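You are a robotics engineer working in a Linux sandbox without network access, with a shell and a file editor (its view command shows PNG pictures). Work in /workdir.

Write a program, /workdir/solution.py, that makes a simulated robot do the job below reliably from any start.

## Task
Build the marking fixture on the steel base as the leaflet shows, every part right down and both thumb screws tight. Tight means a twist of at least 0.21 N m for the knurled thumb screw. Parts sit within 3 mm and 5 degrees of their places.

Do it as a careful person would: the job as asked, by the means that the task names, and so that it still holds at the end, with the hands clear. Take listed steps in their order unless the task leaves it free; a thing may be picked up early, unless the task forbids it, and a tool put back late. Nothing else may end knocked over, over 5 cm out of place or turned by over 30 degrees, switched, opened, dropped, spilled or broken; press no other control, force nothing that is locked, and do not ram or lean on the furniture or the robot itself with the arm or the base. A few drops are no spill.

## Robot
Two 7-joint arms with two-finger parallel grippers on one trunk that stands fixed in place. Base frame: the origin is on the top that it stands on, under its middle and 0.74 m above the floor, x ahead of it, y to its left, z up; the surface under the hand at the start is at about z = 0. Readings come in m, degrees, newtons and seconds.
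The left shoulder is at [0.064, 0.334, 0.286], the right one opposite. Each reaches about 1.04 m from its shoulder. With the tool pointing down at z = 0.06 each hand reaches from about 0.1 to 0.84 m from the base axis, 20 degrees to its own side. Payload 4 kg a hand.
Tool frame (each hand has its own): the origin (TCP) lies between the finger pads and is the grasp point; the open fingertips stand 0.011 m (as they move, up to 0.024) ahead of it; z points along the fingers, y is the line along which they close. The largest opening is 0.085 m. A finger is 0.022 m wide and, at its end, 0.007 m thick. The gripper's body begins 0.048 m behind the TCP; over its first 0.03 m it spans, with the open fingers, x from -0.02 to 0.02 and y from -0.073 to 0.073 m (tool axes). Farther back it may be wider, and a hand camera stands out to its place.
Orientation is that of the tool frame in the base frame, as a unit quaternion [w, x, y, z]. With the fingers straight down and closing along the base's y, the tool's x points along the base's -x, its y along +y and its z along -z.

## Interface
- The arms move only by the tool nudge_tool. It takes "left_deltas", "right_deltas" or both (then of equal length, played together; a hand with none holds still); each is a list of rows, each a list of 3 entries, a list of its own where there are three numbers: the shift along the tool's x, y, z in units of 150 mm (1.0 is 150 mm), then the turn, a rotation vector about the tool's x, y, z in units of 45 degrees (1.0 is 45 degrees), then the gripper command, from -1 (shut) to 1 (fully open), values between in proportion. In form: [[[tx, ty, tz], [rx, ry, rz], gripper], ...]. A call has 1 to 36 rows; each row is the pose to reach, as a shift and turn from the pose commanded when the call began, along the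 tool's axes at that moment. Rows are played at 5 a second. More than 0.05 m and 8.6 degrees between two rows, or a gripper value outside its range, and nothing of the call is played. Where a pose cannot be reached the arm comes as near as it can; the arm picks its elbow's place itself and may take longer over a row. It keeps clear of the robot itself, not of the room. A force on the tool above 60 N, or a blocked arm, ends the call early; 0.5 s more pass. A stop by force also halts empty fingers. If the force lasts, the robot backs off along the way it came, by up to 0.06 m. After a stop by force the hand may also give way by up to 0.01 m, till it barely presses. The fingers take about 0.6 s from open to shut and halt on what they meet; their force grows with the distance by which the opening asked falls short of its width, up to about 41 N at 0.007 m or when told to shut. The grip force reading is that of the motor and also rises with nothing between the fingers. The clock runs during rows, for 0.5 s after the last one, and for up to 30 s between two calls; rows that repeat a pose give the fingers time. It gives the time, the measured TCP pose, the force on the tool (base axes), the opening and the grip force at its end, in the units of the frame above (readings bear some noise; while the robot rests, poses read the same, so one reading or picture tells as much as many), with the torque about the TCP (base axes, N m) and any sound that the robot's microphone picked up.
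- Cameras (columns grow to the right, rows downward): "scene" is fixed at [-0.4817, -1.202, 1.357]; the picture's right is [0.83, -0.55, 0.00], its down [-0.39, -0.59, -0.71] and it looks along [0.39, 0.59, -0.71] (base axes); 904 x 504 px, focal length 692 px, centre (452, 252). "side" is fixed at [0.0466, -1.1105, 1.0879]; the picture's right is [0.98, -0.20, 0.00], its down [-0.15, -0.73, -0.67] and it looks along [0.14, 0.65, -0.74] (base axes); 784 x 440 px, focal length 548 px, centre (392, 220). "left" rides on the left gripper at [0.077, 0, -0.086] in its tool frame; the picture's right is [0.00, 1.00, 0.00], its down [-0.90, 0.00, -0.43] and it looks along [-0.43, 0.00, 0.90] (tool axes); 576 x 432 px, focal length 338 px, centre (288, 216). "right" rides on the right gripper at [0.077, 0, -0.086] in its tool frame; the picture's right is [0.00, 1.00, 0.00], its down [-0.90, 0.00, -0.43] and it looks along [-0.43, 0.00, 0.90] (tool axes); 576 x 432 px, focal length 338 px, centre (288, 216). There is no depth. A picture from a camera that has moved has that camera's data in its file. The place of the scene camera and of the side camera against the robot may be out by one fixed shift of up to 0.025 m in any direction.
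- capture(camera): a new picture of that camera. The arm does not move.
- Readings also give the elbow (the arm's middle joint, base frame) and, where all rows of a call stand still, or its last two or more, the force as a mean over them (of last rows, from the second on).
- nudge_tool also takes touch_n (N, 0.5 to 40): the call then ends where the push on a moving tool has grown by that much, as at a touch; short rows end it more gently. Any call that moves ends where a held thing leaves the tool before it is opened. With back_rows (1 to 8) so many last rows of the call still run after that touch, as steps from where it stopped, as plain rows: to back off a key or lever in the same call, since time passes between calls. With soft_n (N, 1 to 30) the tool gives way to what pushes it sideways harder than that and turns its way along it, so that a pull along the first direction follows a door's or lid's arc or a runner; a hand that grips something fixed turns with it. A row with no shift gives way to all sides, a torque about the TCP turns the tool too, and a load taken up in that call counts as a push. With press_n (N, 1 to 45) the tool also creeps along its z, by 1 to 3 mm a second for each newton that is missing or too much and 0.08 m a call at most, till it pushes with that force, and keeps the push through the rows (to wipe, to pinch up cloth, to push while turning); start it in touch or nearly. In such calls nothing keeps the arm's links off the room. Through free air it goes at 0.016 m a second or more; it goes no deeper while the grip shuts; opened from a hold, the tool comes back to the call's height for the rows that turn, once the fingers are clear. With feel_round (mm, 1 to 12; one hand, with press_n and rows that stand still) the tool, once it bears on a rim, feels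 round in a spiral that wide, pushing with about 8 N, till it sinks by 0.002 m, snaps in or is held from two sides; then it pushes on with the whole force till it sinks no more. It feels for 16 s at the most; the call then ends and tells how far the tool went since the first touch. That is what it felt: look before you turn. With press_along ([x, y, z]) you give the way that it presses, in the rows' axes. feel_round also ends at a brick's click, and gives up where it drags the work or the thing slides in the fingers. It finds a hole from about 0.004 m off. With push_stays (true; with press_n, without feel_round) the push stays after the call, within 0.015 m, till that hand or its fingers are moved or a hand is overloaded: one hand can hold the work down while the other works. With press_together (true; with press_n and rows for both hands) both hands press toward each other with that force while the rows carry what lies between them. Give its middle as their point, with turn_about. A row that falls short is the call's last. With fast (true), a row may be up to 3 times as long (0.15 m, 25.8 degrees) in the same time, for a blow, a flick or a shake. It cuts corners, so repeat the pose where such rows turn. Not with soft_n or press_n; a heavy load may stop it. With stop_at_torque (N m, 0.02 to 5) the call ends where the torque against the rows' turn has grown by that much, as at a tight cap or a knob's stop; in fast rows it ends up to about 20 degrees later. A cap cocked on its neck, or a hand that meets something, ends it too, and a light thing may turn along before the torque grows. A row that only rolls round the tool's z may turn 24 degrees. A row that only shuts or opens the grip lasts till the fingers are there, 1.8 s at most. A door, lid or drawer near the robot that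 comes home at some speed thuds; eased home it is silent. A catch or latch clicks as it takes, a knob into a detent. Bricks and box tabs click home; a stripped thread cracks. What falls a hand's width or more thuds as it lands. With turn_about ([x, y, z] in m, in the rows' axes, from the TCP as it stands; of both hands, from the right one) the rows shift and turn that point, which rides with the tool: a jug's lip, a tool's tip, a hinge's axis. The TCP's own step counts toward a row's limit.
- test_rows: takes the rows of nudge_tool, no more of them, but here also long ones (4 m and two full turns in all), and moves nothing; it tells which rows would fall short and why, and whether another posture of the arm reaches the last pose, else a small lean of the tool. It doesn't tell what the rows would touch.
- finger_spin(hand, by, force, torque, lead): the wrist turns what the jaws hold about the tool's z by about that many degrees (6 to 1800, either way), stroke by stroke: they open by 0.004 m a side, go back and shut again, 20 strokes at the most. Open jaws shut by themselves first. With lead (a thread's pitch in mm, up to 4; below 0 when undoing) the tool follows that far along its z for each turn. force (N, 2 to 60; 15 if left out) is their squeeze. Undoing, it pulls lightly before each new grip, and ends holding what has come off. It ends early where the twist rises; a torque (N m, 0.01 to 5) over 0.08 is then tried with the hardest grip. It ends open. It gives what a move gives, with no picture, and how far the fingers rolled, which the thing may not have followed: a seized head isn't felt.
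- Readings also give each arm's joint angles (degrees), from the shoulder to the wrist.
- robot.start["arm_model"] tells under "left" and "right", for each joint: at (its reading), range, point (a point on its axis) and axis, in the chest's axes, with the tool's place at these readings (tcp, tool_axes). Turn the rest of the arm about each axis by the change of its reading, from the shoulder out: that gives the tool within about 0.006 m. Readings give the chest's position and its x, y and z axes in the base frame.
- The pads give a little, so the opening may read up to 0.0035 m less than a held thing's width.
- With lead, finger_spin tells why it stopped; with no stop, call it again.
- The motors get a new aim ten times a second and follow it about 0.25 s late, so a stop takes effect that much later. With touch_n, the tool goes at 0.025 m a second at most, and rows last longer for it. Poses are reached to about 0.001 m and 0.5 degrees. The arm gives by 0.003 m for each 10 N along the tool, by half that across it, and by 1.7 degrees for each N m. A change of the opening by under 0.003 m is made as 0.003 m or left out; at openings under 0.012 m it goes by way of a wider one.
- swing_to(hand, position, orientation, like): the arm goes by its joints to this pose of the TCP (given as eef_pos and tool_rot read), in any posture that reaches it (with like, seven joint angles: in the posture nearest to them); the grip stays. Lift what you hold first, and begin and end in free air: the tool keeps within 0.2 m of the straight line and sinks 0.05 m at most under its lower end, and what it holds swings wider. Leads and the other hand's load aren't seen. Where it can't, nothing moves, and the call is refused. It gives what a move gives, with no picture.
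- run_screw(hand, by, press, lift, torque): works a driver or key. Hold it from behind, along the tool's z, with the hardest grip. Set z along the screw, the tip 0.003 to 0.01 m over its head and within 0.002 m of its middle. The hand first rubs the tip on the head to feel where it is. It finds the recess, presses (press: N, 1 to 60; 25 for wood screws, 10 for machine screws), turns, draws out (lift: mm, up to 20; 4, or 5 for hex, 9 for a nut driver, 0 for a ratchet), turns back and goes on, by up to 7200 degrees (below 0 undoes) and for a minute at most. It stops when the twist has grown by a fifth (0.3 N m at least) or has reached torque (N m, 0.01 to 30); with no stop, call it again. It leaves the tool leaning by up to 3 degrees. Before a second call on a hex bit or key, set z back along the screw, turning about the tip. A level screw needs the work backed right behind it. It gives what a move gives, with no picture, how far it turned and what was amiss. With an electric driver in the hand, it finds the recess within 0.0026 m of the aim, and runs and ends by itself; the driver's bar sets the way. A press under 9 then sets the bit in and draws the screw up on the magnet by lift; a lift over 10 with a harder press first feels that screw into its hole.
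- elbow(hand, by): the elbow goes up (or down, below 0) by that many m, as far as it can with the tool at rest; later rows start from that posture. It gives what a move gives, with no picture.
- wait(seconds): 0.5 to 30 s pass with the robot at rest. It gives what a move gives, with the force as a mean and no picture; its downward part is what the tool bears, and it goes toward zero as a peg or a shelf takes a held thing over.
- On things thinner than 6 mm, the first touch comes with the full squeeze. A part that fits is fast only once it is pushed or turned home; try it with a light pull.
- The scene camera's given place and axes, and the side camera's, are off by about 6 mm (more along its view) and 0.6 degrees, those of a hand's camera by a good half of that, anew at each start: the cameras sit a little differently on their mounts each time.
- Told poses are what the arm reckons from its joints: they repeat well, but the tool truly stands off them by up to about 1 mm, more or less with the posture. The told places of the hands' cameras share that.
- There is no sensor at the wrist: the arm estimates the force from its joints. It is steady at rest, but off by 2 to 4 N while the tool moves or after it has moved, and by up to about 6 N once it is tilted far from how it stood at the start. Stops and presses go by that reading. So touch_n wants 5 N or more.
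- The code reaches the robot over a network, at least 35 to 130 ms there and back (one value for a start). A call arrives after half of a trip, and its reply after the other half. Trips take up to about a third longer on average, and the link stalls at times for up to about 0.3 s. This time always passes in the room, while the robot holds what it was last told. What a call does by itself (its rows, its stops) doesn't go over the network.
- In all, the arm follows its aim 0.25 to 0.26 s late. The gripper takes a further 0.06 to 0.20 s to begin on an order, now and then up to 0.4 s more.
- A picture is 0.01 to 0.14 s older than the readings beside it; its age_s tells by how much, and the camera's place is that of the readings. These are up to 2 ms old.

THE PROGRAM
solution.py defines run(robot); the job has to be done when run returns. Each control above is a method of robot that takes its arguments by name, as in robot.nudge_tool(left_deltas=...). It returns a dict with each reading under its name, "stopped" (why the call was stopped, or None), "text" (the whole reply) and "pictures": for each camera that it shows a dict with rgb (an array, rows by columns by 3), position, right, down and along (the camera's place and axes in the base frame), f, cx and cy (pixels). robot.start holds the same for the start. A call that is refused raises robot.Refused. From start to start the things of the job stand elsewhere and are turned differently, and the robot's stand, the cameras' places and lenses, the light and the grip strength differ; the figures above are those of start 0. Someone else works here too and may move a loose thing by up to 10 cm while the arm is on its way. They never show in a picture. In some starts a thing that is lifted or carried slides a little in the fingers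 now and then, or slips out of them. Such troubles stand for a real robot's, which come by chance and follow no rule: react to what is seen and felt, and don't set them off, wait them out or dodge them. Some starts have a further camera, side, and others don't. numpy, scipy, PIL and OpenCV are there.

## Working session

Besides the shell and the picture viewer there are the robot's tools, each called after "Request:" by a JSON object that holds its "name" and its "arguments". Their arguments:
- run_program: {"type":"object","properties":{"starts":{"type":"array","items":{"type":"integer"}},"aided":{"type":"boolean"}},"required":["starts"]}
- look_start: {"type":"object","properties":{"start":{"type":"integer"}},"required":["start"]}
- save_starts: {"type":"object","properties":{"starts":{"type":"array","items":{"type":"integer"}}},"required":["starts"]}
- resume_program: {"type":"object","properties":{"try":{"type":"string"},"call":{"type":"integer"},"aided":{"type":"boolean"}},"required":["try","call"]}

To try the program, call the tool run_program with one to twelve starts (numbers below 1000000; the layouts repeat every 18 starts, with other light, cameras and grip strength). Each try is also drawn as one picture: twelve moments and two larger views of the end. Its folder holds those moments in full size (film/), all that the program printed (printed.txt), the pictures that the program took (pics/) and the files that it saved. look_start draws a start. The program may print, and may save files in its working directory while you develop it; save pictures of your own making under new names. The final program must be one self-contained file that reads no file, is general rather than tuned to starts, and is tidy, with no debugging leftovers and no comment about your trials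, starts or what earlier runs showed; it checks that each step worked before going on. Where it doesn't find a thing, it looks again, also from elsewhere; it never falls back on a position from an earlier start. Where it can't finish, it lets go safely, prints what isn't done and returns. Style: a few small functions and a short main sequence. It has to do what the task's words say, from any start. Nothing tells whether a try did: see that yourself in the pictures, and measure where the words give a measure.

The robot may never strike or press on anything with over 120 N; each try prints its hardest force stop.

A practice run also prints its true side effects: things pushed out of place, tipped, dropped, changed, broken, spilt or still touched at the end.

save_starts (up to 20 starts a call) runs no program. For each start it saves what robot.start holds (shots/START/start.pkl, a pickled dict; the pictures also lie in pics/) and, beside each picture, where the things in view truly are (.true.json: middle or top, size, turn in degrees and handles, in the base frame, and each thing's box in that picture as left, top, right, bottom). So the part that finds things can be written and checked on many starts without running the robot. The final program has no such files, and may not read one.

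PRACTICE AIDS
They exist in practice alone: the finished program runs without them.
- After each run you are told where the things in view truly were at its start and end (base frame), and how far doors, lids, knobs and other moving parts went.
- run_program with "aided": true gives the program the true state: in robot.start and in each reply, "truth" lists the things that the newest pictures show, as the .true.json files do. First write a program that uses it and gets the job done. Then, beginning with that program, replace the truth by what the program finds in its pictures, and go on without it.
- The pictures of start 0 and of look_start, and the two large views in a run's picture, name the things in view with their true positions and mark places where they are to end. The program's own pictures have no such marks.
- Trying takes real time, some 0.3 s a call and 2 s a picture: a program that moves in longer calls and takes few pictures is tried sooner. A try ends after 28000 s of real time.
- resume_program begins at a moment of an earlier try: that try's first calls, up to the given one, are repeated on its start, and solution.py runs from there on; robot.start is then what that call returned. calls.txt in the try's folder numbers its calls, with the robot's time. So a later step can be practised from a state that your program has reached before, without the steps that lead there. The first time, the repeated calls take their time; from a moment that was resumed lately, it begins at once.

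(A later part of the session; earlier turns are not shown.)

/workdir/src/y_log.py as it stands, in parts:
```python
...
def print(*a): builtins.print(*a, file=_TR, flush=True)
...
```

```bash
cd /workdir && cat src/g_skills.py src/y_log.py src/c_things.py
```

```text
# ---------------------------------------------------------------- the work

def holds(arm, grip):
    return abs(arm.width - grip.width) < min(4 * MM, 0.6 * grip.width)


def check_hold(arm, grip):
    if not holds(arm, grip):
        raise Trouble(f"the {grip.kind.name} is not in the hand")


def go_over(bench, arm, posture):
    bench.park(bench.other(arm))
    if not bench.go(arm, posture[None]):
        arm.shun(posture)
        raise Trouble(f"the {arm.side} arm finds no clear way")


def edge_in(arm, goal):
    """Takes the tool the last stretch to the goal, slowly, and stops at a touch."""
    arm.line(goal, 5 * MM, touch_n=10)
    if length(arm.tool[:3, 3] - goal[:3, 3]) > 3 * MM:
        arm.shun(arm.angles)
        raise Trouble("something is in the hand's way")


def straddle(arm, goal):
    """Sets the wide open fingers about a thing that is just as wide: one against its edge first, then the other."""
    edge = shift(y=OPEN / 2, z=fingertip(OPEN) - 4 * MM)
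    tilted = goal @ edge @ turn(x=8) @ inverse(edge)
    edge_in(arm, tilted @ shift(y=4 * MM))
    arm.line(tilted @ shift(y=-MM), 2 * MM)
    arm.line(goal @ shift(y=-4 * MM), MM, touch_n=12)


def close_on(arm, grip, frame):
    """Brings the open hand about the part in this pose, and shuts it."""
    (straddle if grip.width == OPEN else edge_in)(arm, grip.tool(frame))
    arm.grip(0)
    check_hold(arm, grip)
    arm.load = grip


def rise(arm, balls):
    arm.line(lofted(arm.tool, balls), 0.02)


def withdraw(arm, grip):
    """Opens the hand, and takes it back and up from where it worked."""
    is_free, arm.load = arm.width < 0.4 * grip.width and arm.tool[2, 3] > LOFT + 0.02, None
    arm.grip(grip.width + SPARE)
    if not is_free:
        arm.line(arm.tool @ shift(z=-BACK), 0.02)
    rise(arm, hand_balls(arm.width))


def reach_for(bench, part, arm, grip, way):
    """Brings the open hand before the part, and takes a last look at it."""
    arm.grip(grip.width + SPARE)
    go_over(bench, arm, way.empty)
    arm.line(grip.tool(way.frame) @ shift(z=-BACK))
    seen = Thing(part.kind, way.frame)
    support = fit(seen, [bench.view(arm)], bench.scene(part), (3, 3, 0.5, 0.5, 0.5, 2))
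    print("  hover", round(support, 2), ((seen.frame - way.frame)[:3, 3] / MM).round(1))  # DEV
    if support < 0.3:
        rise(arm, hand_balls(arm.width))
        raise Trouble(f"the {part.kind.name} is not where it was")
    part.frame = seen.frame


def press_down(arm, force, shifts=np.zeros((2, 3)), **options):
    """Presses the tool straight down, while it makes these shifts."""
    goals = [pose(each) @ arm.tool for each in shifts]
    return arm.play(goals, press_n=force, press_along=(arm.tool[:3, :3].T @ -UP).tolist(), **options)


def set_in(arm, grip, goal, depth):
    """Lowers the held part to the goal, feeling for the hole of this depth where it lands on the rim."""
    rim = depth
    for width, share in ((4, 0.45), (6, 0.45), (8, 0.75)):
        arm.line(shift(z=rim + 0.015) @ grip.tool(goal), 0.02)
        check_hold(arm, grip)
        arm.line(shift(z=rim + 0.006) @ grip.tool(goal), 0.01)
        for options in ({"feel_round": width}, {}):
            r = press_down(arm, 10, **options)
            check_hold(arm, grip)
            print("  press", options, (((arm.tool @ grip.held) - goal)[:3, 3] / MM).round(1), arm.force, (r["stopped"] or "")[-90:-44])  # DEV
            height = (arm.tool @ grip.held)[2, 3] - goal[2, 3]
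            if height < rim - depth + share * min(depth, 0.027):
                return
        rim = max(rim, height)  # The part may have slid down in the fingers.
    raise Trouble(f"the {grip.kind.name} does not go in")


def set_down(arm, grip, goal):
    """Lowers the held part till it bears on what is under it."""
    arm.line(shift(z=0.03) @ grip.tool(goal), 0.02)
    arm.line(shift(z=-3 * MM) @ grip.tool(goal), 2 * MM, touch_n=8)


def carry(bench, arm, grip, way):
    """Lifts the held part and takes it over its place."""
    rise(arm, grip.balls())
    check_hold(arm, grip)
    go_over(bench, arm, way.loaded)
    check_hold(arm, grip)


def deliver(bench, part, move, put):
    """Takes the held part where the move says and puts it there; failing that back, or else straight down."""
    arm, grip = move.arm, move.grip
    place = bench.as_reckoned(arm, move.place.frame)
    for way, goal, put in ((move.place, place, put), (move.pick, part.frame, set_down)):
        try:
            if way and holds(arm, grip):
                carry(bench, arm, grip, way)
                put(arm, grip, goal)
                part.frame = goal
                return
        except Trouble as trouble:
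            print(f"{part.kind.name}: {trouble}")
    if holds(arm, grip):
        arm.line(shift(z=-part.kind.solid.at(arm.tool @ grip.held).lowest()) @ arm.tool, touch_n=8)
    print("  LOST at", (arm.tool @ grip.held)[:3, 3].round(3), "from", part.frame[:3, 3].round(3), arm.width)  # DEV
    part.frame, part.rating = pose(arm.tool[:3, 3] * (1, 1, 0)), 0


def transfer(bench, part, move, put):
    """Picks the part up, delivers it and takes the hand away."""
    reach_for(bench, part, move.arm, move.grip, move.pick)
    try:
        close_on(move.arm, move.grip, part.frame)
        bench.things.remove(part)
        deliver(bench, part, move, put)
        bench.things.append(part)
    finally:
        withdraw(move.arm, move.grip)


def pass_across(bench, part, give, take, put):
    """Takes the part to its seat by way of both hands."""
    def hand_over(giver, grip, _):
        take.arm.grip(take.grip.width + SPARE)
        if not bench.go(take.arm, take.pick.empty[None]):
            raise Trouble("the hands cannot meet")
        try:
            close_on(take.arm, take.grip, giver.tool @ grip.held)
        except Trouble:
            withdraw(take.arm, take.grip)
            raise

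    transfer(bench, part, give, hand_over)
    if holds(take.arm, take.grip):
        bench.things.remove(part)
        deliver(bench, part, Move(arm=take.arm, grip=take.grip, place=take.place), put)
        bench.things.append(part)
        withdraw(take.arm, take.grip)


def shows_seated(seated, views, scene):
    """Whether the views show the thing in this very pose, rather than standing higher or the wrong way round."""
    def support(frame, lean):
        seen = Thing(seated.kind, frame)
        share = fit(seen, views, scene, (1.5, 1.5, 4, lean, lean, 1), reach=4 * MM)
        return share, seen.middle()[2] - seated.middle()[2] < 3 * MM

    raised = [support(shift(z=height * MM) @ seated.frame, 8) for height in (5, 9, 13)]
    rivals = [share for share, is_down in raised if not is_down]
    rivals += [support(twin, 1)[0] for twin in twins(seated.kind, seated.frame)[1:] if not seated.kind.is_round]
    share, is_down = support(seated.frame, 1)
    print("  seated", len(views), round(share, 2), is_down, round(max([0, *rivals]), 2))  # DEV
    return is_down and share > max([0.5, *rivals]) - 0.02


def is_seated(bench, arm, part, seat):
    """Looks from several sides whether a part like this one is right down in the seat."""
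    seated, views = Thing(part.kind, bench.as_reckoned(arm, seat)), []
    for lean in (35, 28, 20):
        views += bench.look(arm, seated.middle(), 0.24 + 0.8 * part.kind.size, lean, 2)
        if len(views) > 1 and shows_seated(seated, views, bench.scene(part)):
            return True
    print("  NOT SEATED")  # DEV
    return False


def drag(bench, part):
    """Draws a part that leaves the fingers no room into the open, pressing on it from above."""
    move, out = dragging_move(bench, part)
    arm, start = move.arm, move.grip.tool(move.pick.frame)
    print("  DRAG", arm.side, start[:3, 3].round(3), out.round(3))  # DEV
    arm.grip(0)
    go_over(bench, arm, move.pick.empty)
    try:
        arm.line(start @ shift(z=-BACK))
        edge_in(arm, shift(z=4 * MM) @ start)
        press_down(arm, 6)
        press_down(arm, 6, np.linspace(out / 14, out, 14))
        part.frame = pose(out) @ part.frame
    finally:
        withdraw(arm, move.grip)


def advance(bench, part, seat, depth):
    """Takes the part to its seat or a step toward that, and gives the arm that carried it, if any did."""
    move, is_direct = choose_move(bench, part, seat)
    put = functools.partial(set_in, depth=depth) if is_direct else set_down
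    if move.arm is None and (moves := passing_moves(bench, part, seat)):
        print("  PASS", moves[0].arm.side, round(moves[0].cost, 2), (moves[0].grip.held[:3, 3] / MM).round())  # DEV
        pass_across(bench, part, *moves, put)
        return moves[1].arm
    if move.arm is None:
        drag(bench, part)
    elif can_carry(bench, move):
        transfer(bench, part, move, put)
        return move.arm
    return None


def mount(bench, step):
    """Finds a part for the step and seats it."""
    seat, failures = step.seat(bench.things[0].frame), 0
    for _ in range(20):
        try:
            part = bench.locate(step.kind, failures // 2)
            arm = advance(bench, part, seat, step.depth * MM)
            if arm and length((part.frame - seat)[:2, 3]) < 0.05 and is_seated(bench, arm, part, seat):
                part.frame, part.rating, part.mounted = seat, 1, True
                return part
        except Lost:
            raise
        except Trouble as trouble:
            print(f"{step.kind.name}: {trouble}")
            failures += 1
    raise Trouble(f"the {step.kind.name} could not be seated")


def spin(bench, screw, move, torque):
    """Spins the screw down, and tells whether the twist rose to this torque."""
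    arm = move.arm
    reach_for(bench, screw, arm, move.grip, move.pick)
    try:
        edge_in(arm, move.grip.tool(screw.frame))
        for _ in range(3):
            reply = arm.call(bench.robot.finger_spin, hand=arm.side, by=1000, force=15, torque=torque, lead=1.0)
            print("  spun", move.arm.side, (move.arm.tool[:3, 3] / MM).round(1), [l for l in reply["text"].split("\n") if "rolled" in l or "stop" in l or "strokes" in l])  # DEV
            if reply["stopped"]:
                return "rose to the torque" in reply["stopped"]
        return False
    finally:
        withdraw(arm, move.grip)


def tighten(bench, screw):
    """Turns the thumb screw till it is right down and tight."""
    down = shift(z=-6 * MM) @ screw.frame
    for torque in (0.3, 0.3, 0.25, 0.25):
        try:
            move = spinning_move(bench, screw)
            is_tight = spin(bench, screw, move, torque)
            if is_seated(bench, move.arm, screw, down):
                screw.frame = down
                if is_tight:
                    return
        except Trouble as trouble:
            print(f"{SCREW.name}: {trouble}")
    raise Trouble("a thumb screw could not be tightened")


def run(robot):
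    bench, steps = Bench(robot), list(STEPS)
    try:
        bench.survey()
        while steps:
            part = mount(bench, steps[0])
            if part.kind is SCREW:
                tighten(bench, part)
            steps.pop(0)
        print("The fixture is built.")
    except Trouble as trouble:
        print(f"Stopped: {trouble}. Not done: {', '.join(step.kind.name for step in steps)}.")
    for arm in bench.arms:
        with contextlib.suppress(Trouble):
            bench.go(arm, PARKED[None])


# ---- dev logging
import pickle, time, inspect, builtins, traceback
np.set_printoptions(precision=3, suppress=True, linewidth=200)
_TR = open('trace.txt', 'w')
def print(*a): builtins.print(*a, file=_TR, flush=True)
_FAILS, _NOTES = [], []
_LOG, _T0, _STATE = [], time.process_time(), {'t': 0}
_NAME = {PLATE: 'blue nest', SHIELD: 'orange', DOWEL: 'dowel', SCREW: 'knurled', SPIGOT: 'round sp', PIN: 'brass', POST: 'grooved', SCREW_BLOCK: 'screw block', SPIGOT_BLOCK: 'spigot block', LEAFLET: 'fixture'}
def _centre(t):
    s = t.kind.solid; lo = (s.frames[:, 2, 3] - s.halves[:, 2]).min(); hi = (s.frames[:, 2, 3] + s.halves[:, 2]).max()
    return (t.frame @ [0, 0, (lo + hi) / 2, 1])[:3]
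def _things(b): return [(t.kind.name, t.frame, t.rating, t.mounted) for t in b.things]
_read = Arm.read
def read(self, reply):
    _STATE['t'] = reply.get('time_s', 0); _STATE['ff'] = reply.get(self.side + '_finger_force')
    if reply.get('stopped') and 'sank' not in reply['stopped']: print('   STOP', [f.function for f in inspect.stack()[3:5]], reply['stopped'][:130])
    snd = [l for l in reply.get('text', '').split('\n') if 'sound' in l or 'heard' in l or 'thud' in l]
    if snd: print('   SOUND', snd)
    return _read(self, reply)
Arm.read = read
def view(self, arm):
    arm.read(self.robot.wait(seconds=0.5)); r = self.robot.capture(camera=arm.side); pic = r["pictures"][arm.side]
    balls = np.vstack([each.balls() for each in self.arms])
    if r.get('truth'): _STATE['truth'] = r['truth']
    if len(_LOG) >= 120 and len(_LOG) < 330: cv2.imwrite(f'view{len(_LOG)}.png', pic['rgb'][..., ::-1])
    _LOG.append(dict(tag=[f.function for f in inspect.stack()[1:5]], side=arm.side, tool=arm.tool, angles=arm.angles, width=arm.width, t=_STATE['t'], other=self.other(arm).angles,
        pic={k: v for k, v in pic.items() if k != 'rgb'}, balls=balls.astype('f4'), truth=r.get('truth'), things=_things(self), mount=arm.mount_error, base=self.bases.get(arm), rests={k.name: (v.frames, v.halves) for k, v in self.rests.items()}, extra=dict(_STATE.get('extra', {}))))
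    if len(_LOG) == 1: _LOG[0]['start'] = {k: v for k, v in self.robot.start.items() if k not in ('pictures', 'text', 'truth')}
    if _STATE['t'] > _LIMIT: raise Lost('dev time limit')
    return View(pic, arm, balls)
Bench.view = view
def _dump(): pickle.dump(_LOG, open('log.pkl', 'wb'))
def _err(t):
    tr = [x for x in _STATE.get('truth', []) if 'centre' in x and x['name'].startswith(_NAME[t.kind])]
    if not tr: return ''
    x = min(tr, key=lambda x: length(_centre(t) - x['centre']))
    return f"err {((_centre(t) - x['centre']) / MM).round(1)} true t{x.get('tilt')} y{x.get('yaw')}"
def _desc(t): return f"{t.kind.name.split()[-1]} {(_centre(t) / MM).round().astype(int)} t{tilt(t.frame):.0f} h{np.degrees(np.arctan2(t.frame[1, 0], t.frame[0, 0])):.0f} r{t.rating:.2f}"
def _stamp(): return f"[t{_STATE['t']:.0f} v{len(_LOG)} cpu{time.process_time() - _T0:.0f}]"
_update = Bench.update
def update(self, views, expected=None):
    before = {t: t.rating for t in self.things}; _update(self, views, expected)
    new = [_desc(t) for t in self.things if t not in before]; doubt = [_desc(t) for t in before if t.rating < SURE and t.rating != before[t]]
    print(' update', _stamp(), len(views), 'new', new, *(['doubt', doubt] if doubt else []))
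Bench.update = update
_examine = Bench.examine
def examine(self, thing):
    if thing.rating < SURE: print(' lead', _desc(thing))
    return _examine(self, thing)
Bench.examine = examine
_cal = Bench.calibrate
def calibrate(self, arm, base):
    r = _cal(self, arm, base); print(' cal', _stamp(), arm.side, r, (base.frame[:3, 3] / MM).round(1), (arm.mount_error * 1000).round(1)); return r
Bench.calibrate = calibrate
_choose = choose_move
def choose_move(bench, part, seat):
    print(' part', _desc(part), _err(part)); m, d = _choose(bench, part, seat); g = m.grip
    if not g: _NOTES.append('drag'); return m, d
    _STATE['extra'] = dict(kind=part.kind.name, held=g.held, width=g.width, pick=m.pick.frame, place=m.place.frame)
    if not d: _NOTES.append('aside ' + part.kind.name.split()[-1])
    print(' move', _stamp(), 'direct' if d else 'ASIDE', f"C{m.cost:.2f} {m.arm.side} g{g.cost:.2f} c{m.pick.cost:.2f}/{m.place.cost:.2f} lean{180 - tilt(g.tool(m.pick.frame)):.0f}/{180 - tilt(g.tool(m.place.frame)):.0f}"); return m, d
_go_over, _swing, _RNG = go_over, Arm.swing, np.random.default_rng()
def go_over(bench, arm, posture):
    load = arm.load
    k = load and load.kind.name.split()[-1]
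    drop = load and _RNG.random() < _DROP.get(k, 0) and sum(n.startswith('DROP') for n in _NOTES) < _DROPS and 'DROP ' + k not in _NOTES
    _STATE['kind'] = k
    if drop and _RNG.random() < 0.2: _let_fall(arm); return
    bench.park(bench.other(arm))
    _STATE['throw'] = drop
    try: _go_over(bench, arm, posture)
    finally: drop, _STATE['throw'] = _STATE['throw'], False
    if drop: _let_fall(arm)
def swing(self, angles, may_split=True):
    if _STATE.get('throw') and _RNG.random() < 0.85:
        _STATE['throw'] = False
        f = _RNG.uniform(0.05, 1); far = abs(angles - self.angles).max()
        a, b = (self.angles + (angles - self.angles) * np.clip(f + d / far, 0, 1) for d in (-12, 12))
        _swing(self, a)
        tools = self.chain(np.linspace(self.angles, b, 8))[0][1:]; g = [-1] * 2 + [min(1, 2 * (self.width + 0.025) / OPEN - 1)] * 5
        steps = inverse(self.tool) @ tools
        try: self.read(self.robot.nudge_tool(**{self.side + "_deltas": [[(s[:3, 3] / 0.15).tolist(), (rotvec(s) / 45).tolist(), k] for s, k in zip(steps, g)]}))
        except self.robot.Refused as e: print('  dev refused', e)
        _let_fall(self); raise Trouble('dev drop')
    return _swing(self, angles, may_split)
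Arm.swing = swing
def _let_fall(arm):
    print('  DEV DROP at', arm.tool[:3, 3].round(3)); _NOTES.append('DROP ' + _STATE['kind']); arm.grip(min(OPEN, arm.width + 0.012)); arm.grip(0)
_mount = mount
def mount(bench, step):
    print('STEP', step.kind.name, step.place, _stamp())
    try: p = _mount(bench, step); print(' done', _err(p)); return p
    except Trouble as e:
        print('FAILED', e); _FAILS.append(step.kind.name); raise
    finally: _dump()
_run = run
def run(robot):
    try: _run(robot)
    except Exception: print(traceback.format_exc()); _FAILS.append('CRASH')
    finally: _dump(); print('END', _stamp()); builtins.print('END', _stamp(), _FAILS, _NOTES)
_LIMIT, _DROP, _DROPS = 4500, {}, 0
# ---------------------------------------------------------------- the things

# Colours as limits of log red/green, log blue/green and log brightness, each against the bench top.
STEEL = ((0.05, 0.0, -0.9), (0.37, 0.3, 3))
GREY = ((0.07, -0.03, -5), (0.42, 0.35, 3))
BRASS = ((0.0, -3, -1.5), (0.9, -0.42, 3))
WOOD = ((0.18, -0.4, -0.8), (0.68, -0.04, 1))
ORANGE = ((0.62, -3, -2), (3, -0.4, 2))
BLUE = ((-3, 0.3, -2), (-0.2, 3, 2))
COLOURS = (STEEL, GREY, BRASS, WOOD, ORANGE, BLUE)
SPINS = tuple(turn(z=angle) for angle in range(0, 360, 15))
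HALF_TURNS = SPINS[::12]


@dataclass(eq=False)
class Kind:
    """A kind of thing. Its shape has its foot at the origin and z up, as it sits in the fixture."""
    name: str
    count: int
    colour: tuple
    solid: Solid
    coloured: Solid = None                            # the piece of it that has the colour
    mirrors: bool = False                             # only its upper side shows the colour
    marks: Solid = field(default_factory=Solid)       # holes and other lines on its faces
    levels: tuple = ()                                # heights (mm) at which a large thing's foot is looked for
    twins: tuple = SPINS[:1]                          # turns that its outline hardly tells apart
    turns: tuple = SPINS                              # turns that make no difference
    holds: tuple = ()                                 # ways to grip it: see sides and ends
    resting: tuple = ()                               # tilts in which it can be set down on the bench
    rest: Solid = field(default_factory=Solid)        # what it stands on at first

    def __post_init__(self):
        self.coloured = self.coloured or self.solid
        self.is_round, self.size = self.solid.round.all(), self.solid.halves.max()


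@dataclass(eq=False)
class Thing:
    kind: Kind
    frame: np.ndarray
    rating: float = 1.0
    mounted: bool = False

    def solid(self):
        return self.kind.solid.at(self.frame)

    def middle(self):
        return self.solid().middle()


def rims(radius, height, places):
    return union(rod(radius, height, height, x, y) for x, y in places)


def sides(width, low, high, *headings):
    """Holds across a part: the width between the fingers, the stretch of its axis that they may cover, and its turn."""
    return tuple((width, low, high, turn(z=heading)) for heading in headings)


def ends(height):
    """The hold from end to end of a round part, for one that lies too near something to be held across."""
    return ((height, -8, 9, shift(z=height / 2 * MM) @ turn(x=90)),)


def either_way_up(turns, height=0):
    return turns + tuple(pose((0, 0, height * MM), (180, 0, 0)) @ each for each in turns)


def slab(width, length_, low, high, x=0, y=0):
    return box((x - width / 2, x + width / 2), (y - length_ / 2, y + length_ / 2), (low, high))


SCREW_HOLES, DOWEL_HOLES, POST_HOLES = ([(x, y), (x, -y)] for x, y in ((-28, 135), (-42, 108), (45, 120)))
SPIGOT_HOLES, PIN_HOLES = [(-28, y) for y in (70, 0, -70)], [(-8, y) for y in (41, -29, -99)]
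BASE_MARKS = (rims(4.1, 18, SCREW_HOLES) + rims(6.2, 18, DOWEL_HOLES)
              + union(slab(14.4, 14.4, 18, 18, *at) for at in POST_HOLES))
PLATE_MARKS = union(rims(radius, face, places) for face in (0, 10)
                    for radius, places in ((4.2, SCREW_HOLES), (6.2, DOWEL_HOLES), (8, SPIGOT_HOLES), (5, PIN_HOLES)))
GROOVE_MOUTH = slab(8.8, 10.8, 85, 85, x=7.6)  # It counts fourfold, as little else shows the way round of a post.
CARD = slab(2, 420, 0, 297).at(pose((-0.096, 0, 0.002), (0, 27, 0)))
BOLTS = union(rod(6, 18, 21, x, y) for x in (60, -60) for y in (160, -160))
PLATE_REST = slab(66, 12, -12, 0, y=100) + slab(66, 12, -12, 0, y=-100) + slab(12, 200, -12, -8)
SHIELD_REST = slab(56, 170, -6, 0) + slab(56, 17, 0, 13, y=76) + slab(56, 17, 0, 13, y=-76)

BASE = Kind("steel base", 1, STEEL, slab(140, 340, 0, 18), marks=BASE_MARKS, levels=(0,))
LEAFLET = Kind("leaflet", 1, STEEL, CARD + slab(193, 420, 0, 2), coloured=slab(16, 420, 0, 15, x=-88),
               levels=(0,), twins=HALF_TURNS, rest=slab(160, 410, 0, 40, x=15))
SCREW_BLOCK = Kind("screw block", 1, WOOD, slab(110, 210, 0, 16), levels=(0,))
SPIGOT_BLOCK = Kind("spigot block", 1, WOOD, slab(115, 230, 0, 16), levels=(0,))
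PLATE = Kind("nest plate", 1, BLUE, slab(58, 300, 0, 10), marks=PLATE_MARKS.at(shift(x=28 * MM)),
             levels=(12, 0, 24), twins=either_way_up(HALF_TURNS), turns=SPINS[:1],
             holds=sides(58, 0, 10, 90, 270), rest=PLATE_REST)
SHIELD = Kind("beam shield", 1, ORANGE, slab(4, 232, 0, 85), levels=(6,), turns=either_way_up(HALF_TURNS, 85),
              holds=sides(4, 55, 85, 90), rest=SHIELD_REST)
POST = Kind("grooved post", 2, GREY, slab(14, 14, 0, 15) + slab(24, 20, 15, 85), mirrors=True,
            marks=union(4 * [GROOVE_MOUTH]) + slab(0, 4.6, 27, 78, x=12),
            twins=either_way_up(SPINS[::6]), turns=SPINS[:1],
            holds=sides(20, 20, 85, 0, 180) + sides(24, 20, 85, 90, 270), resting=(0, 90))
SPIGOT = Kind("spigot", 3, STEEL, rod(7.8, 0, 10) + rod(24, 10, 20.5) + rod(22.5, 20.5, 22), mirrors=True,
              marks=rims(4, 22, [(0, 0)]), holds=sides(48, 10, 21, 0), resting=(0, 70, 90))
SCREW = Kind("thumb screw", 2, GREY, rod(3, 0, 16) + rod(7.7, 16, 29.5) + rod(13.6, 29.5, 40.3),
             holds=sides(28, 29, 40, 0) + ends(40), resting=(90,))
PIN = Kind("brass pin", 3, BRASS, rod(4.8, 0, 10) + rod(6.5, 10, 37) + rod(5.5, 37, 38),
           twins=either_way_up(SPINS[:1]), holds=sides(13, 10, 37, 0) + ends(38), resting=(0, 90))
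DOWEL = Kind("dowel", 2, STEEL, rod(4.5, 0, 30) + rod(6, 1.5, 28.5), mirrors=True,
             turns=either_way_up(SPINS, 30), holds=sides(12, 2, 29, 0) + ends(30), resting=(0,))
LARGE, SMALL = (LEAFLET, SHIELD, PLATE, SPIGOT_BLOCK, SCREW_BLOCK), (POST, SPIGOT, SCREW, PIN, DOWEL)

# Where things are looked for: the middle of that region as seen from the base, and how far it reaches.
WHOLE_BENCH = ((0.08, 0), (0.415, 0.59))
REGIONS = {LEAFLET: ((0.3, 0), (0.12, 0.15)), SCREW_BLOCK: ((0.08, -0.3), (0.42, 0.3))}


@dataclass
class Step:
    """A part's place on the base: where (mm), its foot's height there, how deep it goes in, and its heading."""
    kind: Kind
    place: tuple
    foot: float
    depth: float
    heading: float = 0

    def seat(self, base):
        return base @ pose(np.array([*self.place, self.foot]) * MM, (0, 0, self.heading))


STEPS = ([Step(DOWEL, at, 3, 15) for at in DOWEL_HOLES] + [Step(PLATE, (-28, 0), 18, 15)]
         + [Step(SCREW, at, 18, 10) for at in SCREW_HOLES] + [Step(SPIGOT, at, 18, 10) for at in SPIGOT_HOLES]
         + [Step(PIN, at, 18, 10) for at in PIN_HOLES]
         + [Step(POST, POST_HOLES[0], 3, 15, -90), Step(POST, POST_HOLES[1], 3, 15, 90), Step(SHIELD, (45, 0), 30, 58)])
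```

View /workdir/runs/049_start126/film.png

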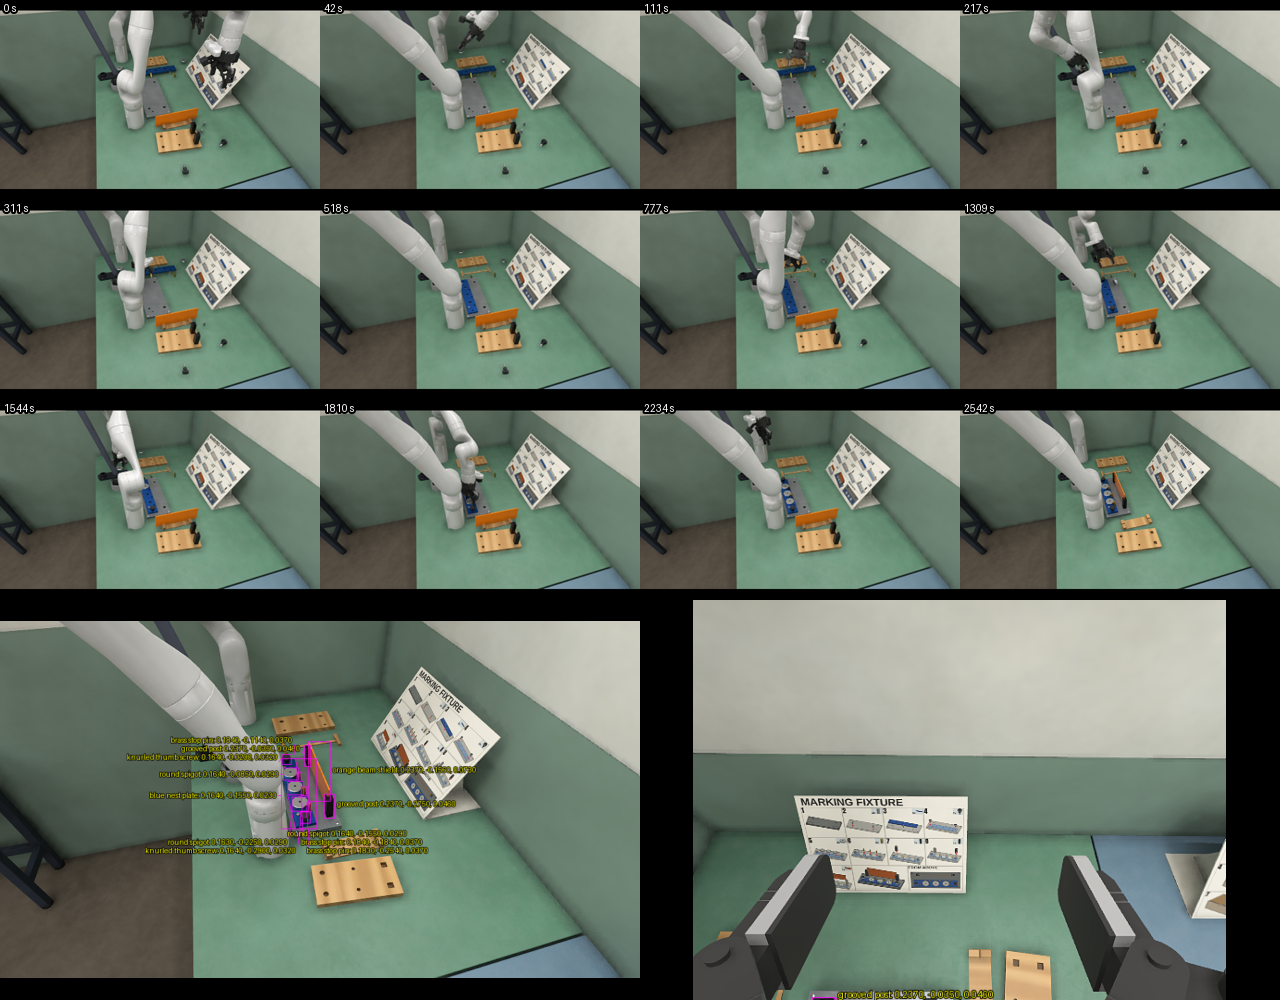

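```bash
cd /workdir && awk '{print $1,$2,$4,$5,$6,$7}' runs/049_start126/calls.txt | sed -n 380,775p | awk '{printf "%s:%s:%s ", $1,$2,substr($3,1,3)} END {print ""}' | fold -w 200
```

```text
380:1402.3:swi 381:1403.4:wai 382:1403.5:cap 383:1412.2:swi 384:1413.3:wai 385:1413.4:cap 386:1426.2:nud 387:1427.5:swi 388:1430.6:swi 389:1431.5:nud 390:1432.6:wai 391:1432.7:cap 392:1436.1:nud 393:1
437.7:nud 394:1439.3:nud 395:1443.8:swi 396:1446.0:swi 397:1447.4:nud 398:1448.2:nud 399:1466.4:nud 400:1468.4:nud 401:1469.8:nud 402:1471.0:nud 403:1472.6:nud 404:1475.0:swi 405:1478.2:swi 406:1479.3
:wai 407:1479.4:cap 408:1487.7:swi 409:1488.8:wai 410:1488.9:cap 411:1492.0:swi 412:1494.4:swi 413:1495.5:wai 414:1495.6:cap 415:1504.5:swi 416:1505.5:wai 417:1505.6:cap 418:1508.1:swi 419:1509.1:wai 
420:1509.2:cap 421:1520.8:nud 422:1524.4:swi 423:1528.9:swi 424:1530.6:swi 425:1538.5:swi 426:1539.5:nud 427:1540.6:wai 428:1540.7:cap 429:1544.4:nud 430:1546.0:nud 431:1548.0:nud 432:1555.2:swi 433:1
556.3:swi 434:1557.7:nud 435:1558.5:nud 436:1566.3:nud 437:1567.7:nud 438:1569.0:nud 439:1569.8:nud 440:1571.4:nud 441:1576.8:swi 442:1578.3:swi 443:1579.4:wai 444:1579.5:cap 445:1588.3:swi 446:1589.4
:wai 447:1589.5:cap 448:1594.5:swi 449:1599.4:swi 450:1600.5:wai 451:1600.5:cap 452:1607.4:swi 453:1611.6:swi 454:1612.7:wai 455:1612.8:cap 456:1621.8:swi 457:1628.4:swi 458:1629.5:wai 459:1629.6:cap 
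460:1643.7:nud 461:1645.9:swi 462:1646.9:nud 463:1648.0:wai 464:1648.1:cap 465:1651.5:nud 466:1652.9:nud 467:1654.7:nud 468:1657.5:swi 469:1659.6:swi 470:1661.2:nud 471:1665.2:nud 472:1667.0:nud 473:1
668.4:nud 474:1669.6:nud 475:1671.2:nud 476:1672.6:swi 477:1678.2:swi 478:1679.3:wai 479:1679.4:cap 480:1685.7:swi 481:1686.8:wai 482:1686.9:cap 483:1694.7:swi 484:1695.8:wai 485:1695.8:cap 486:1701.6
:nud 487:1703.0:swi 488:1704.0:nud 489:1705.0:wai 490:1705.1:cap 491:1708.6:nud 492:1710.2:nud 493:1711.7:nud 494:1713.5:nud 495:1714.9:nud 496:1715.7:nud 497:1717.2:nud 498:1720.2:swi 499:1721.3:wai 
500:1721.3:cap 501:1727.6:swi 502:1728.7:wai 503:1728.8:cap 504:1735.7:swi 505:1736.8:wai 506:1736.9:cap 507:1745.6:swi 508:1746.7:wai 509:1746.8:cap 510:1754.2:swi 511:1761.8:swi 512:1762.9:wai 513:1
763.0:cap 514:1767.7:swi 515:1773.9:swi 516:1775.0:wai 517:1775.1:cap 518:1780.7:nud 519:1789.5:swi 520:1790.6:nud 521:1791.7:wai 522:1791.8:cap 523:1795.2:nud 524:1796.6:nud 525:1798.4:nud 526:1802.9
:swi 527:1804.3:nud 528:1805.1:nud 529:1810.4:nud 530:1811.8:nud 531:1813.1:nud 532:1813.9:nud 533:1815.5:nud 534:1817.3:swi 535:1818.4:wai 536:1818.5:cap 537:1824.6:swi 538:1825.7:wai 539:1825.8:cap 
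540:1830.7:swi 541:1831.8:wai 542:1831.9:cap 543:1836.8:swi 544:1837.9:wai 545:1838.0:cap 546:1847.6:swi 547:1848.7:wai 548:1848.8:cap 549:1866.7:nud 550:1875.2:swi 551:1876.5:swi 552:1880.8:swi 553:1
881.8:nud 554:1883.0:wai 555:1883.0:cap 556:1886.7:nud 557:1888.3:nud 558:1890.1:nud 559:1894.1:swi 560:1898.6:swi 561:1900.2:nud 562:1904.2:nud 563:1905.6:nud 564:1907.0:nud 565:1908.3:nud 566:1916.8
:swi 567:1921.1:swi 568:1922.2:wai 569:1922.3:cap 570:1929.4:swi 571:1930.5:wai 572:1930.6:cap 573:1941.7:swi 574:1942.8:wai 575:1942.8:cap 576:1955.3:nud 577:1960.0:swi 578:1967.8:swi 579:1968.9:wai 
580:1969.0:cap 581:1980.6:swi 582:1981.7:wai 583:1981.8:cap 584:1989.0:swi 585:1990.1:wai 586:1990.2:cap 587:2002.5:nud 588:2006.8:swi 589:2012.5:swi 590:2013.2:nud 591:2014.3:wai 592:2014.4:cap 593:2
018.0:nud 594:2019.6:nud 595:2021.4:nud 596:2029.0:swi 597:2030.4:nud 598:2031.2:nud 599:2049.6:nud 600:2051.4:nud 601:2052.8:nud 602:2053.6:nud 603:2055.2:nud 604:2058.4:swi 605:2059.4:wai 606:2059.5
:cap 607:2067.3:swi 608:2068.4:wai 609:2068.4:cap 610:2073.6:swi 611:2080.3:swi 612:2081.4:wai 613:2081.5:cap 614:2093.1:swi 615:2094.2:wai 616:2094.2:cap 617:2100.5:swi 618:2101.6:wai 619:2101.7:cap 
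620:2112.7:nud 621:2119.2:swi 622:2120.0:nud 623:2121.1:wai 624:2121.2:cap 625:2124.6:nud 626:2126.0:nud 627:2127.9:nud 628:2131.2:swi 629:2132.5:nud 630:2133.3:nud 631:2148.0:nud 632:2149.4:nud 633:2
150.8:nud 634:2151.5:nud 635:2153.3:nud 636:2163.2:swi 637:2164.3:wai 638:2164.4:cap 639:2173.5:swi 640:2174.6:wai 641:2174.7:cap 642:2183.1:swi 643:2184.2:wai 644:2184.2:cap 645:2189.8:swi 646:2193.8
:swi 647:2194.9:wai 648:2195.0:cap 649:2204.8:swi 650:2209.8:swi 651:2210.9:wai 652:2211.0:cap 653:2224.2:nud 654:2234.2:swi 655:2239.4:swi 656:2240.2:nud 657:2241.3:wai 658:2241.4:cap 659:2244.8:nud 
660:2246.2:nud 661:2248.0:nud 662:2252.8:swi 663:2258.4:swi 664:2259.8:nud 665:2260.6:nud 666:2266.0:nud 667:2267.4:nud 668:2268.8:nud 669:2269.5:nud 670:2271.3:nud 671:2274.9:swi 672:2276.0:wai 673:2
276.1:cap 674:2282.6:swi 675:2283.7:wai 676:2283.8:cap 677:2289.4:swi 678:2290.7:swi 679:2299.1:swi 680:2300.2:wai 681:2300.3:cap 682:2304.4:swi 683:2305.5:wai 684:2305.6:cap 685:2308.7:swi 686:2309.8
:wai 687:2309.9:cap 688:2315.4:nud 689:2324.2:swi 690:2324.9:nud 691:2326.0:wai 692:2326.1:cap 693:2329.5:nud 694:2331.1:nud 695:2332.9:nud 696:2334.0:swi 697:2338.2:swi 698:2339.8:nud 699:2340.5:nud 
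700:2347.5:nud 701:2348.9:nud 702:2350.3:nud 703:2351.1:nud 704:2352.8:nud 705:2355.6:swi 706:2356.7:wai 707:2356.8:cap 708:2362.9:swi 709:2364.0:wai 710:2364.1:cap 711:2367.9:swi 712:2369.0:wai 713:2
369.1:cap 714:2378.0:swi 715:2379.1:wai 716:2379.2:cap 717:2383.4:swi 718:2384.5:wai 719:2384.6:cap 720:2400.1:nud 721:2401.7:swi 722:2402.5:nud 723:2403.6:wai 724:2403.7:cap 725:2407.3:nud 726:2408.9
:nud 727:2410.7:nud 728:2414.4:swi 729:2427.3:swi 730:2428.9:nud 731:2429.7:nud 732:2435.6:nud 733:2437.0:nud 734:2438.4:nud 735:2439.2:nud 736:2440.9:nud 737:2444.2:swi 738:2445.3:wai 739:2445.4:cap 
740:2449.6:swi 741:2450.7:wai 742:2450.7:cap 743:2453.6:swi 744:2454.6:wai 745:2454.7:cap 746:2460.7:swi 747:2461.7:wai 748:2461.8:cap 749:2466.1:swi 750:2467.2:wai 751:2467.3:cap 752:2471.3:nud 753:2
478.4:swi 754:2479.2:nud 755:2480.3:wai 756:2480.4:cap 757:2484.0:nud 758:2485.6:nud 759:2487.4:nud 760:2492.3:swi 761:2493.1:nud 762:2493.9:nud 763:2515.8:nud 764:2517.7:nud 765:2519.0:nud 766:2519.8
:nud 767:2521.6:nud 768:2526.8:swi 769:2527.9:wai 770:2528.0:cap 771:2532.5:swi 772:2533.6:wai 773:2533.7:cap 774:2534.6:swi 775:2542.3:swi 
```

```bash
cd /workdir && ls runs/049_start126/pics/*.png | sed 's/.*\///; s/.png//' | awk -F_ '$1>=530 && $1<=700' | tr '\n' ' '; cmp solution.py runs/049_start126/solution.py && cp solution.py old/solution_049.py && echo saved; cat mk.sh; cat src/x_dev.py | head -60
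```

```text
531_left 534_left 537_left 542_left 553_left 556_left 559_left 562_left 566_left 570_left 575_left 590_left 593_left 596_left 599_left 602_left 609_right 624_left 627_left 630_left 635_left 638_left 641_left 648_right 662_right 665_right 669_left 672_left 675_left 681_left 695_left 698_left saved
#!/bin/sh
# mk.sh [final]
cd /workdir
if [ "$1" = final ]; then python mkfinal.py
else for f in src/[a-g]_*.py src/y_log.py $1; do cat $f; echo; done > solution.py; fi
python -c "import ast;ast.parse(open('solution.py').read())" && wc -l solution.py
np.set_printoptions(precision=1,suppress=True,linewidth=170)
K={k.name:k for k in (BASE,PLATE,SHIELD,DOWEL,SCREW,SPIGOT,PIN,POST,SCREW_BLOCK,SPIGOT_BLOCK,LEAFLET)}
class Dev:
    def __init__(s,robot):
        s.robot=robot
        if 'arm_model' not in robot.start:
            robot.start.update(robot.wait(seconds=0.5)); robot.start['arm_model']=MODEL; robot.start['chest position']=CHEST
        s.L,s.R=Arm(robot,'left'),Arm(robot,'right')
        for a in (s.L,s.R): a.mount_error=np.array(CAL[a.side]); a.base=np.array(BASEF[a.side]); a.opening=OPEN if a.width>0.08 else 0
        s.things=[Thing(K[n],np.array(f)) for n,f in FOUND]; b=s.things[0].frame
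        s.fixed=MAST+box((-900,900),(-1500,1500),(-200,0))+(box((505,700),(-1500,1500),(0,1500))+box((-900,900),(600,800),(0,1500))).at(b)
        s.log=[]
    def other(s,a): return s.L if a is s.R else s.R
    def room(s,a,but=()): return s.fixed+s.other(a).solid()+union(t.solid() for t in s.things if t not in but)
    def of(s,k): return [t for t in s.things if t.kind is k]
    def go(s,a,goals,but=()): travel(a,goals,s.room(a,but),hand_balls(a.width))
    def see(s,a,tag=''):
        a.read(s.robot.wait(seconds=0.5)); r=s.robot.capture(camera=a.side); B=[]
        for x in (s.L,s.R):
            m,rad,_=x.links(x.angles[None]); hb=hand_balls(x.width); B+=[np.c_[m[0],rad],np.c_[apply(x.tool,hb[:,:3]),hb[:,3]]]
        s.log.append(dict(tag=tag,side=a.side,tool=a.tool,pic=r['pictures'][a.side],balls=np.vstack(B),truth=r.get('truth'),width=a.width))
        pickle.dump(s.log,open('log.pkl','wb')); s.truth=r.get('truth')
        return View(r['pictures'][a.side],a,np.vstack(B))
    def say(s,a,tag,r=None):
        print(tag,'p',a.tool[:3,3]*1000,'F',a.force,'w %.1f'%(a.width*1000),(r or {}).get('stopped') or '',{k:v for k,v in (r or {}).items() if not k.startswith(('left','right','chest')) and k not in('stopped','text','pictures','truth','time_s')} or '')
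def vert(p,az=0): return pose(p)@turn(z=az)@DOWN
def note(r): return ' | '.join(l for l in r['text'].split('\n') if not l.startswith(('left_','right_','chest','time_s')))[:330]
def grasp(d,a,t,goals,opening,back=0.07,slack=(5,5,.1,.1,.1,.1)):
    a.grip(opening)
    d.go(a,[g@shift(z=-back) for g in goals],[t])
    g=min(goals,key=lambda g:abs(g@shift(z=-back)-a.tool).sum()); rel=inverse(t.frame)@g; f0=t.frame
    v=d.see(a,'hover'); q=fit(t,[v],Solid(),slack); print(t.kind.name,'hover fit %.2f'%q,(t.frame-f0)[:3,3]*1000)
    g=t.frame@rel
    a.line(g@shift(z=-0.03)); r=a.line(g,0.005,touch_n=8); print(' reached',(a.tool-g)[:3,3]*1000,r['stopped'])
    a.opening=0; r=a.play([a.tool]); held=inverse(a.tool)@t.frame; print(' shut',a.width,r[a.side+'_finger_force'])
    a.line(shift(z=0.1)@a.tool)
    v=d.see(a,'held'); t.frame=a.tool@held; q=fit(t,[v],Solid(),(3,.3,1,.5,3,.5),a.tool,reach=0.003)
    e=inverse(held)@inverse(a.tool)@t.frame; print(' held fit %.2f'%q,e[:3,3]*1000,rotvec(e))
    return held
def over(d,a,t,held,goals,lift=0.015):
    d.go(a,[shift(z=0.12)@g@inverse(held) for g in goals],[t])
    g=min(goals,key=lambda g:abs(shift(z=0.12)@g@inverse(held)-a.tool).sum())
    a.line(shift(z=lift)@g@inverse(held)); d.see(a,'over'); return g
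def feel(d,a,held,g,force=12,wide=4,off=(0,0),start=0.002):
    a.line(shift(off[0]*MM,off[1]*MM,start)@g@inverse(held),0.005)
    r=a.play([a.tool]*3,press_n=force,feel_round=wide,press_along=(a.tool[:3,:3].T@-UP).tolist())
    print(' feel',off,((a.tool@held)-g)[:3,3]*1000,rotvec(inverse(g)@a.tool@held),'t',r['time_s'],note(r))
def leave(d,a,t,held,opening,back=0.07):
    t.frame=a.tool@held; a.grip(opening); a.line(a.tool@shift(z=-back)); d.see(a,'left')
    print(' truth',[(x['centre'],x['tilt'],x['yaw']) for x in d.truth if length(np.array(x['centre'])-t.solid().middle())<0.025])
def spins(f,step=30): return [f@turn(z=z) for z in range(0,360,step)]
def top(f,h,az,pitch=0): return f@shift(z=h)@turn(z=az)@DOWN@turn(y=pitch)@shift(z=-0.016)
```

```bash
cd /workdir && cat > solution.py <<'EOF'
def run(robot):
    s = robot.start
    print(s.get("text"))
    print({k: v for k, v in s.items() if k not in ("pictures", "text", "arm_model")})
EOF
```

```text
(no output)
```

Request:
{"name": "resume_program", "arguments": {"try": "049_start126", "call": 577}}

```text
start 126: the program ran to its end; ended at 1960 s after 0 calls; force stops 0; side effects: none; picture: runs/050_start126/film.png
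truly, at the start (base frame, m): blue nest plate middle [0.277, 0.09, 0.017], turned 0.0 degrees; dowel pin middle [0.377, -0.485, 0.015], turned 65.0 degrees; grooved post middle [0.326, -0.48, 0.046], turned -97.0 degrees; dowel pin middle [0.411, -0.445, 0.015], turned 156.0 degrees; grooved post middle [0.319, -0.54, 0.046], turned 83.0 degrees; round spigot middle [0.525, 0.17, 0.011], turned 135.0 degrees; brass stop pin middle [0.233, 0.045, 0.016], turned 46.0 degrees; round spigot middle [0.025, 0.191, 0.011], turned 48.0 degrees; brass stop pin middle [0.396, 0.002, 0.019], turned -173.0 degrees; round spigot middle [0.226, 0.387, 0.011], turned 27.0 degrees; orange beam shield middle [0.272, -0.391, 0.049], turned -90.0 degrees; knurled thumb screw middle [0.445, -0.578, 0.014], turned -154.0 degrees; knurled thumb screw middle [0.223, -0.646, 0.014], turned 79.0 degrees; fixture leaflet middle [0.598, -0.145, 0.133], turned -90.0 degrees; shield rest middle [0.272, -0.391, 0.01], turned -90.0 degrees; screw block middle [0.243, -0.501, 0.008], turned -97.0 degrees
truly, at the end (base frame, m): blue nest plate middle [0.164, -0.155, 0.023], turned -90.0 degrees; dowel pin middle [0.15, -0.047, 0.018], turned -166.0 degrees; grooved post middle [0.326, -0.48, 0.046], turned -97.0 degrees; dowel pin middle [0.15, -0.263, 0.018], turned -79.0 degrees; grooved post middle [0.319, -0.54, 0.046], turned 83.0 degrees; round spigot middle [0.164, -0.085, 0.029], turned -34.0 degrees; brass stop pin middle [0.382, -0.13, 0.019], turned 71.0 degrees; round spigot middle [0.164, -0.155, 0.029], turned 172.0 degrees; brass stop pin middle [0.396, 0.002, 0.019], turned -173.0 degrees; round spigot middle [0.163, -0.225, 0.029], turned -163.0 degrees; orange beam shield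 middle [0.272, -0.391, 0.049], turned -90.0 degrees; knurled thumb screw middle [0.164, -0.29, 0.032], turned 99.0 degrees; knurled thumb screw middle [0.164, -0.02, 0.032], turned 153.0 degrees
time_s: 1960.0
left_eef_pos: [0.3476, 0.2187, 0.6857]
left_tool_rot: [-0.095, 0.785, -0.492, 0.363]
left_contact_force: [0.3, 1.5, -2.4]
left_torque: [-0.06, -0.29, -0.21]
left_width: 0.0852
left_finger_force: 0.0
left_joint angles: [19.8, -17.8, -3.0, 62.9, 2.9, 90.9, 42.4]
left_elbow: [-0.0601, 0.3791, 0.6862]
right_eef_pos: [0.2512, -0.3287, 0.7797]
right_tool_rot: [0.002, 0.865, -0.001, 0.501]
right_contact_force: [-1.7, 0.7, -1.8]
right_torque: [-0.1, -0.23, -0.19]
right_width: 0.0247
right_finger_force: 0.0
right_joint angles: [-0.4, -30.2, -0.2, 55.4, 0.0, 94.6, 0.0]
right_elbow: [-0.152, -0.3339, 0.6499]
the left upper arm leant on something, up to 19 N
chest position: [0.0001, -0.0002, 0.2857]
chest axes: [[1.0, 0.0, -0.0001], [0.0, 1.0, 0.0002], [0.0001, -0.0002, 1.0]]
stops so far: 1
stopped (left hand): the arm was blocked (upper arm on something outside); the commanded pose is now the measured one
{'stopped': 'stopped (left hand): the arm was blocked (upper arm on something outside); the commanded pose is now the measured one', 'time_s': 1960.0, 'left_eef_pos': [0.3476, 0.2187, 0.6857], 'left_tool_rot': [-0.095, 0.785, -0.492, 0.363], 'left_contact_force': [0.3, 1.5, -2.4], 'left_torque': [-0.06, -0.29, -0.21], 'left_width': 0.0852, 'left_finger_force': 0.0, 'left_joint angles': [19.8, -17.8, -3.0, 62.9, 2.9, 90.9, 42.4], 'left_elbow': [-0.0601, 0.3791, 0.6862], 'right_eef_pos': [0.2512, -0.3287, 0.7797], 'right_tool_rot': [0.002, 0.865, -0.001, 0.501], 'right_contact_force': [-1.7, 0.7, -1.8], 'right_torque': [-0.1, -0.23, -0.19], 'right_width': 0.0247, 'right_finger_force':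 0.0, 'right_joint angles': [-0.4, -30.2, -0.2, 55.4, 0.0, 94.6, 0.0], 'right_elbow': [-0.152, -0.3339, 0.6499], 'the left upper arm leant on something, up to 19 N': '', 'chest position': [0.0001, -0.0002, 0.2857], 'chest axes': [[1.0, 0.0, -0.0001], [0.0, 1.0, 0.0002], [0.0001, -0.0002, 1.0]], 'stops so far': 1, 'stopped (left hand)': 'the arm was blocked (upper arm on something outside); the commanded pose is now the measured one'}
```

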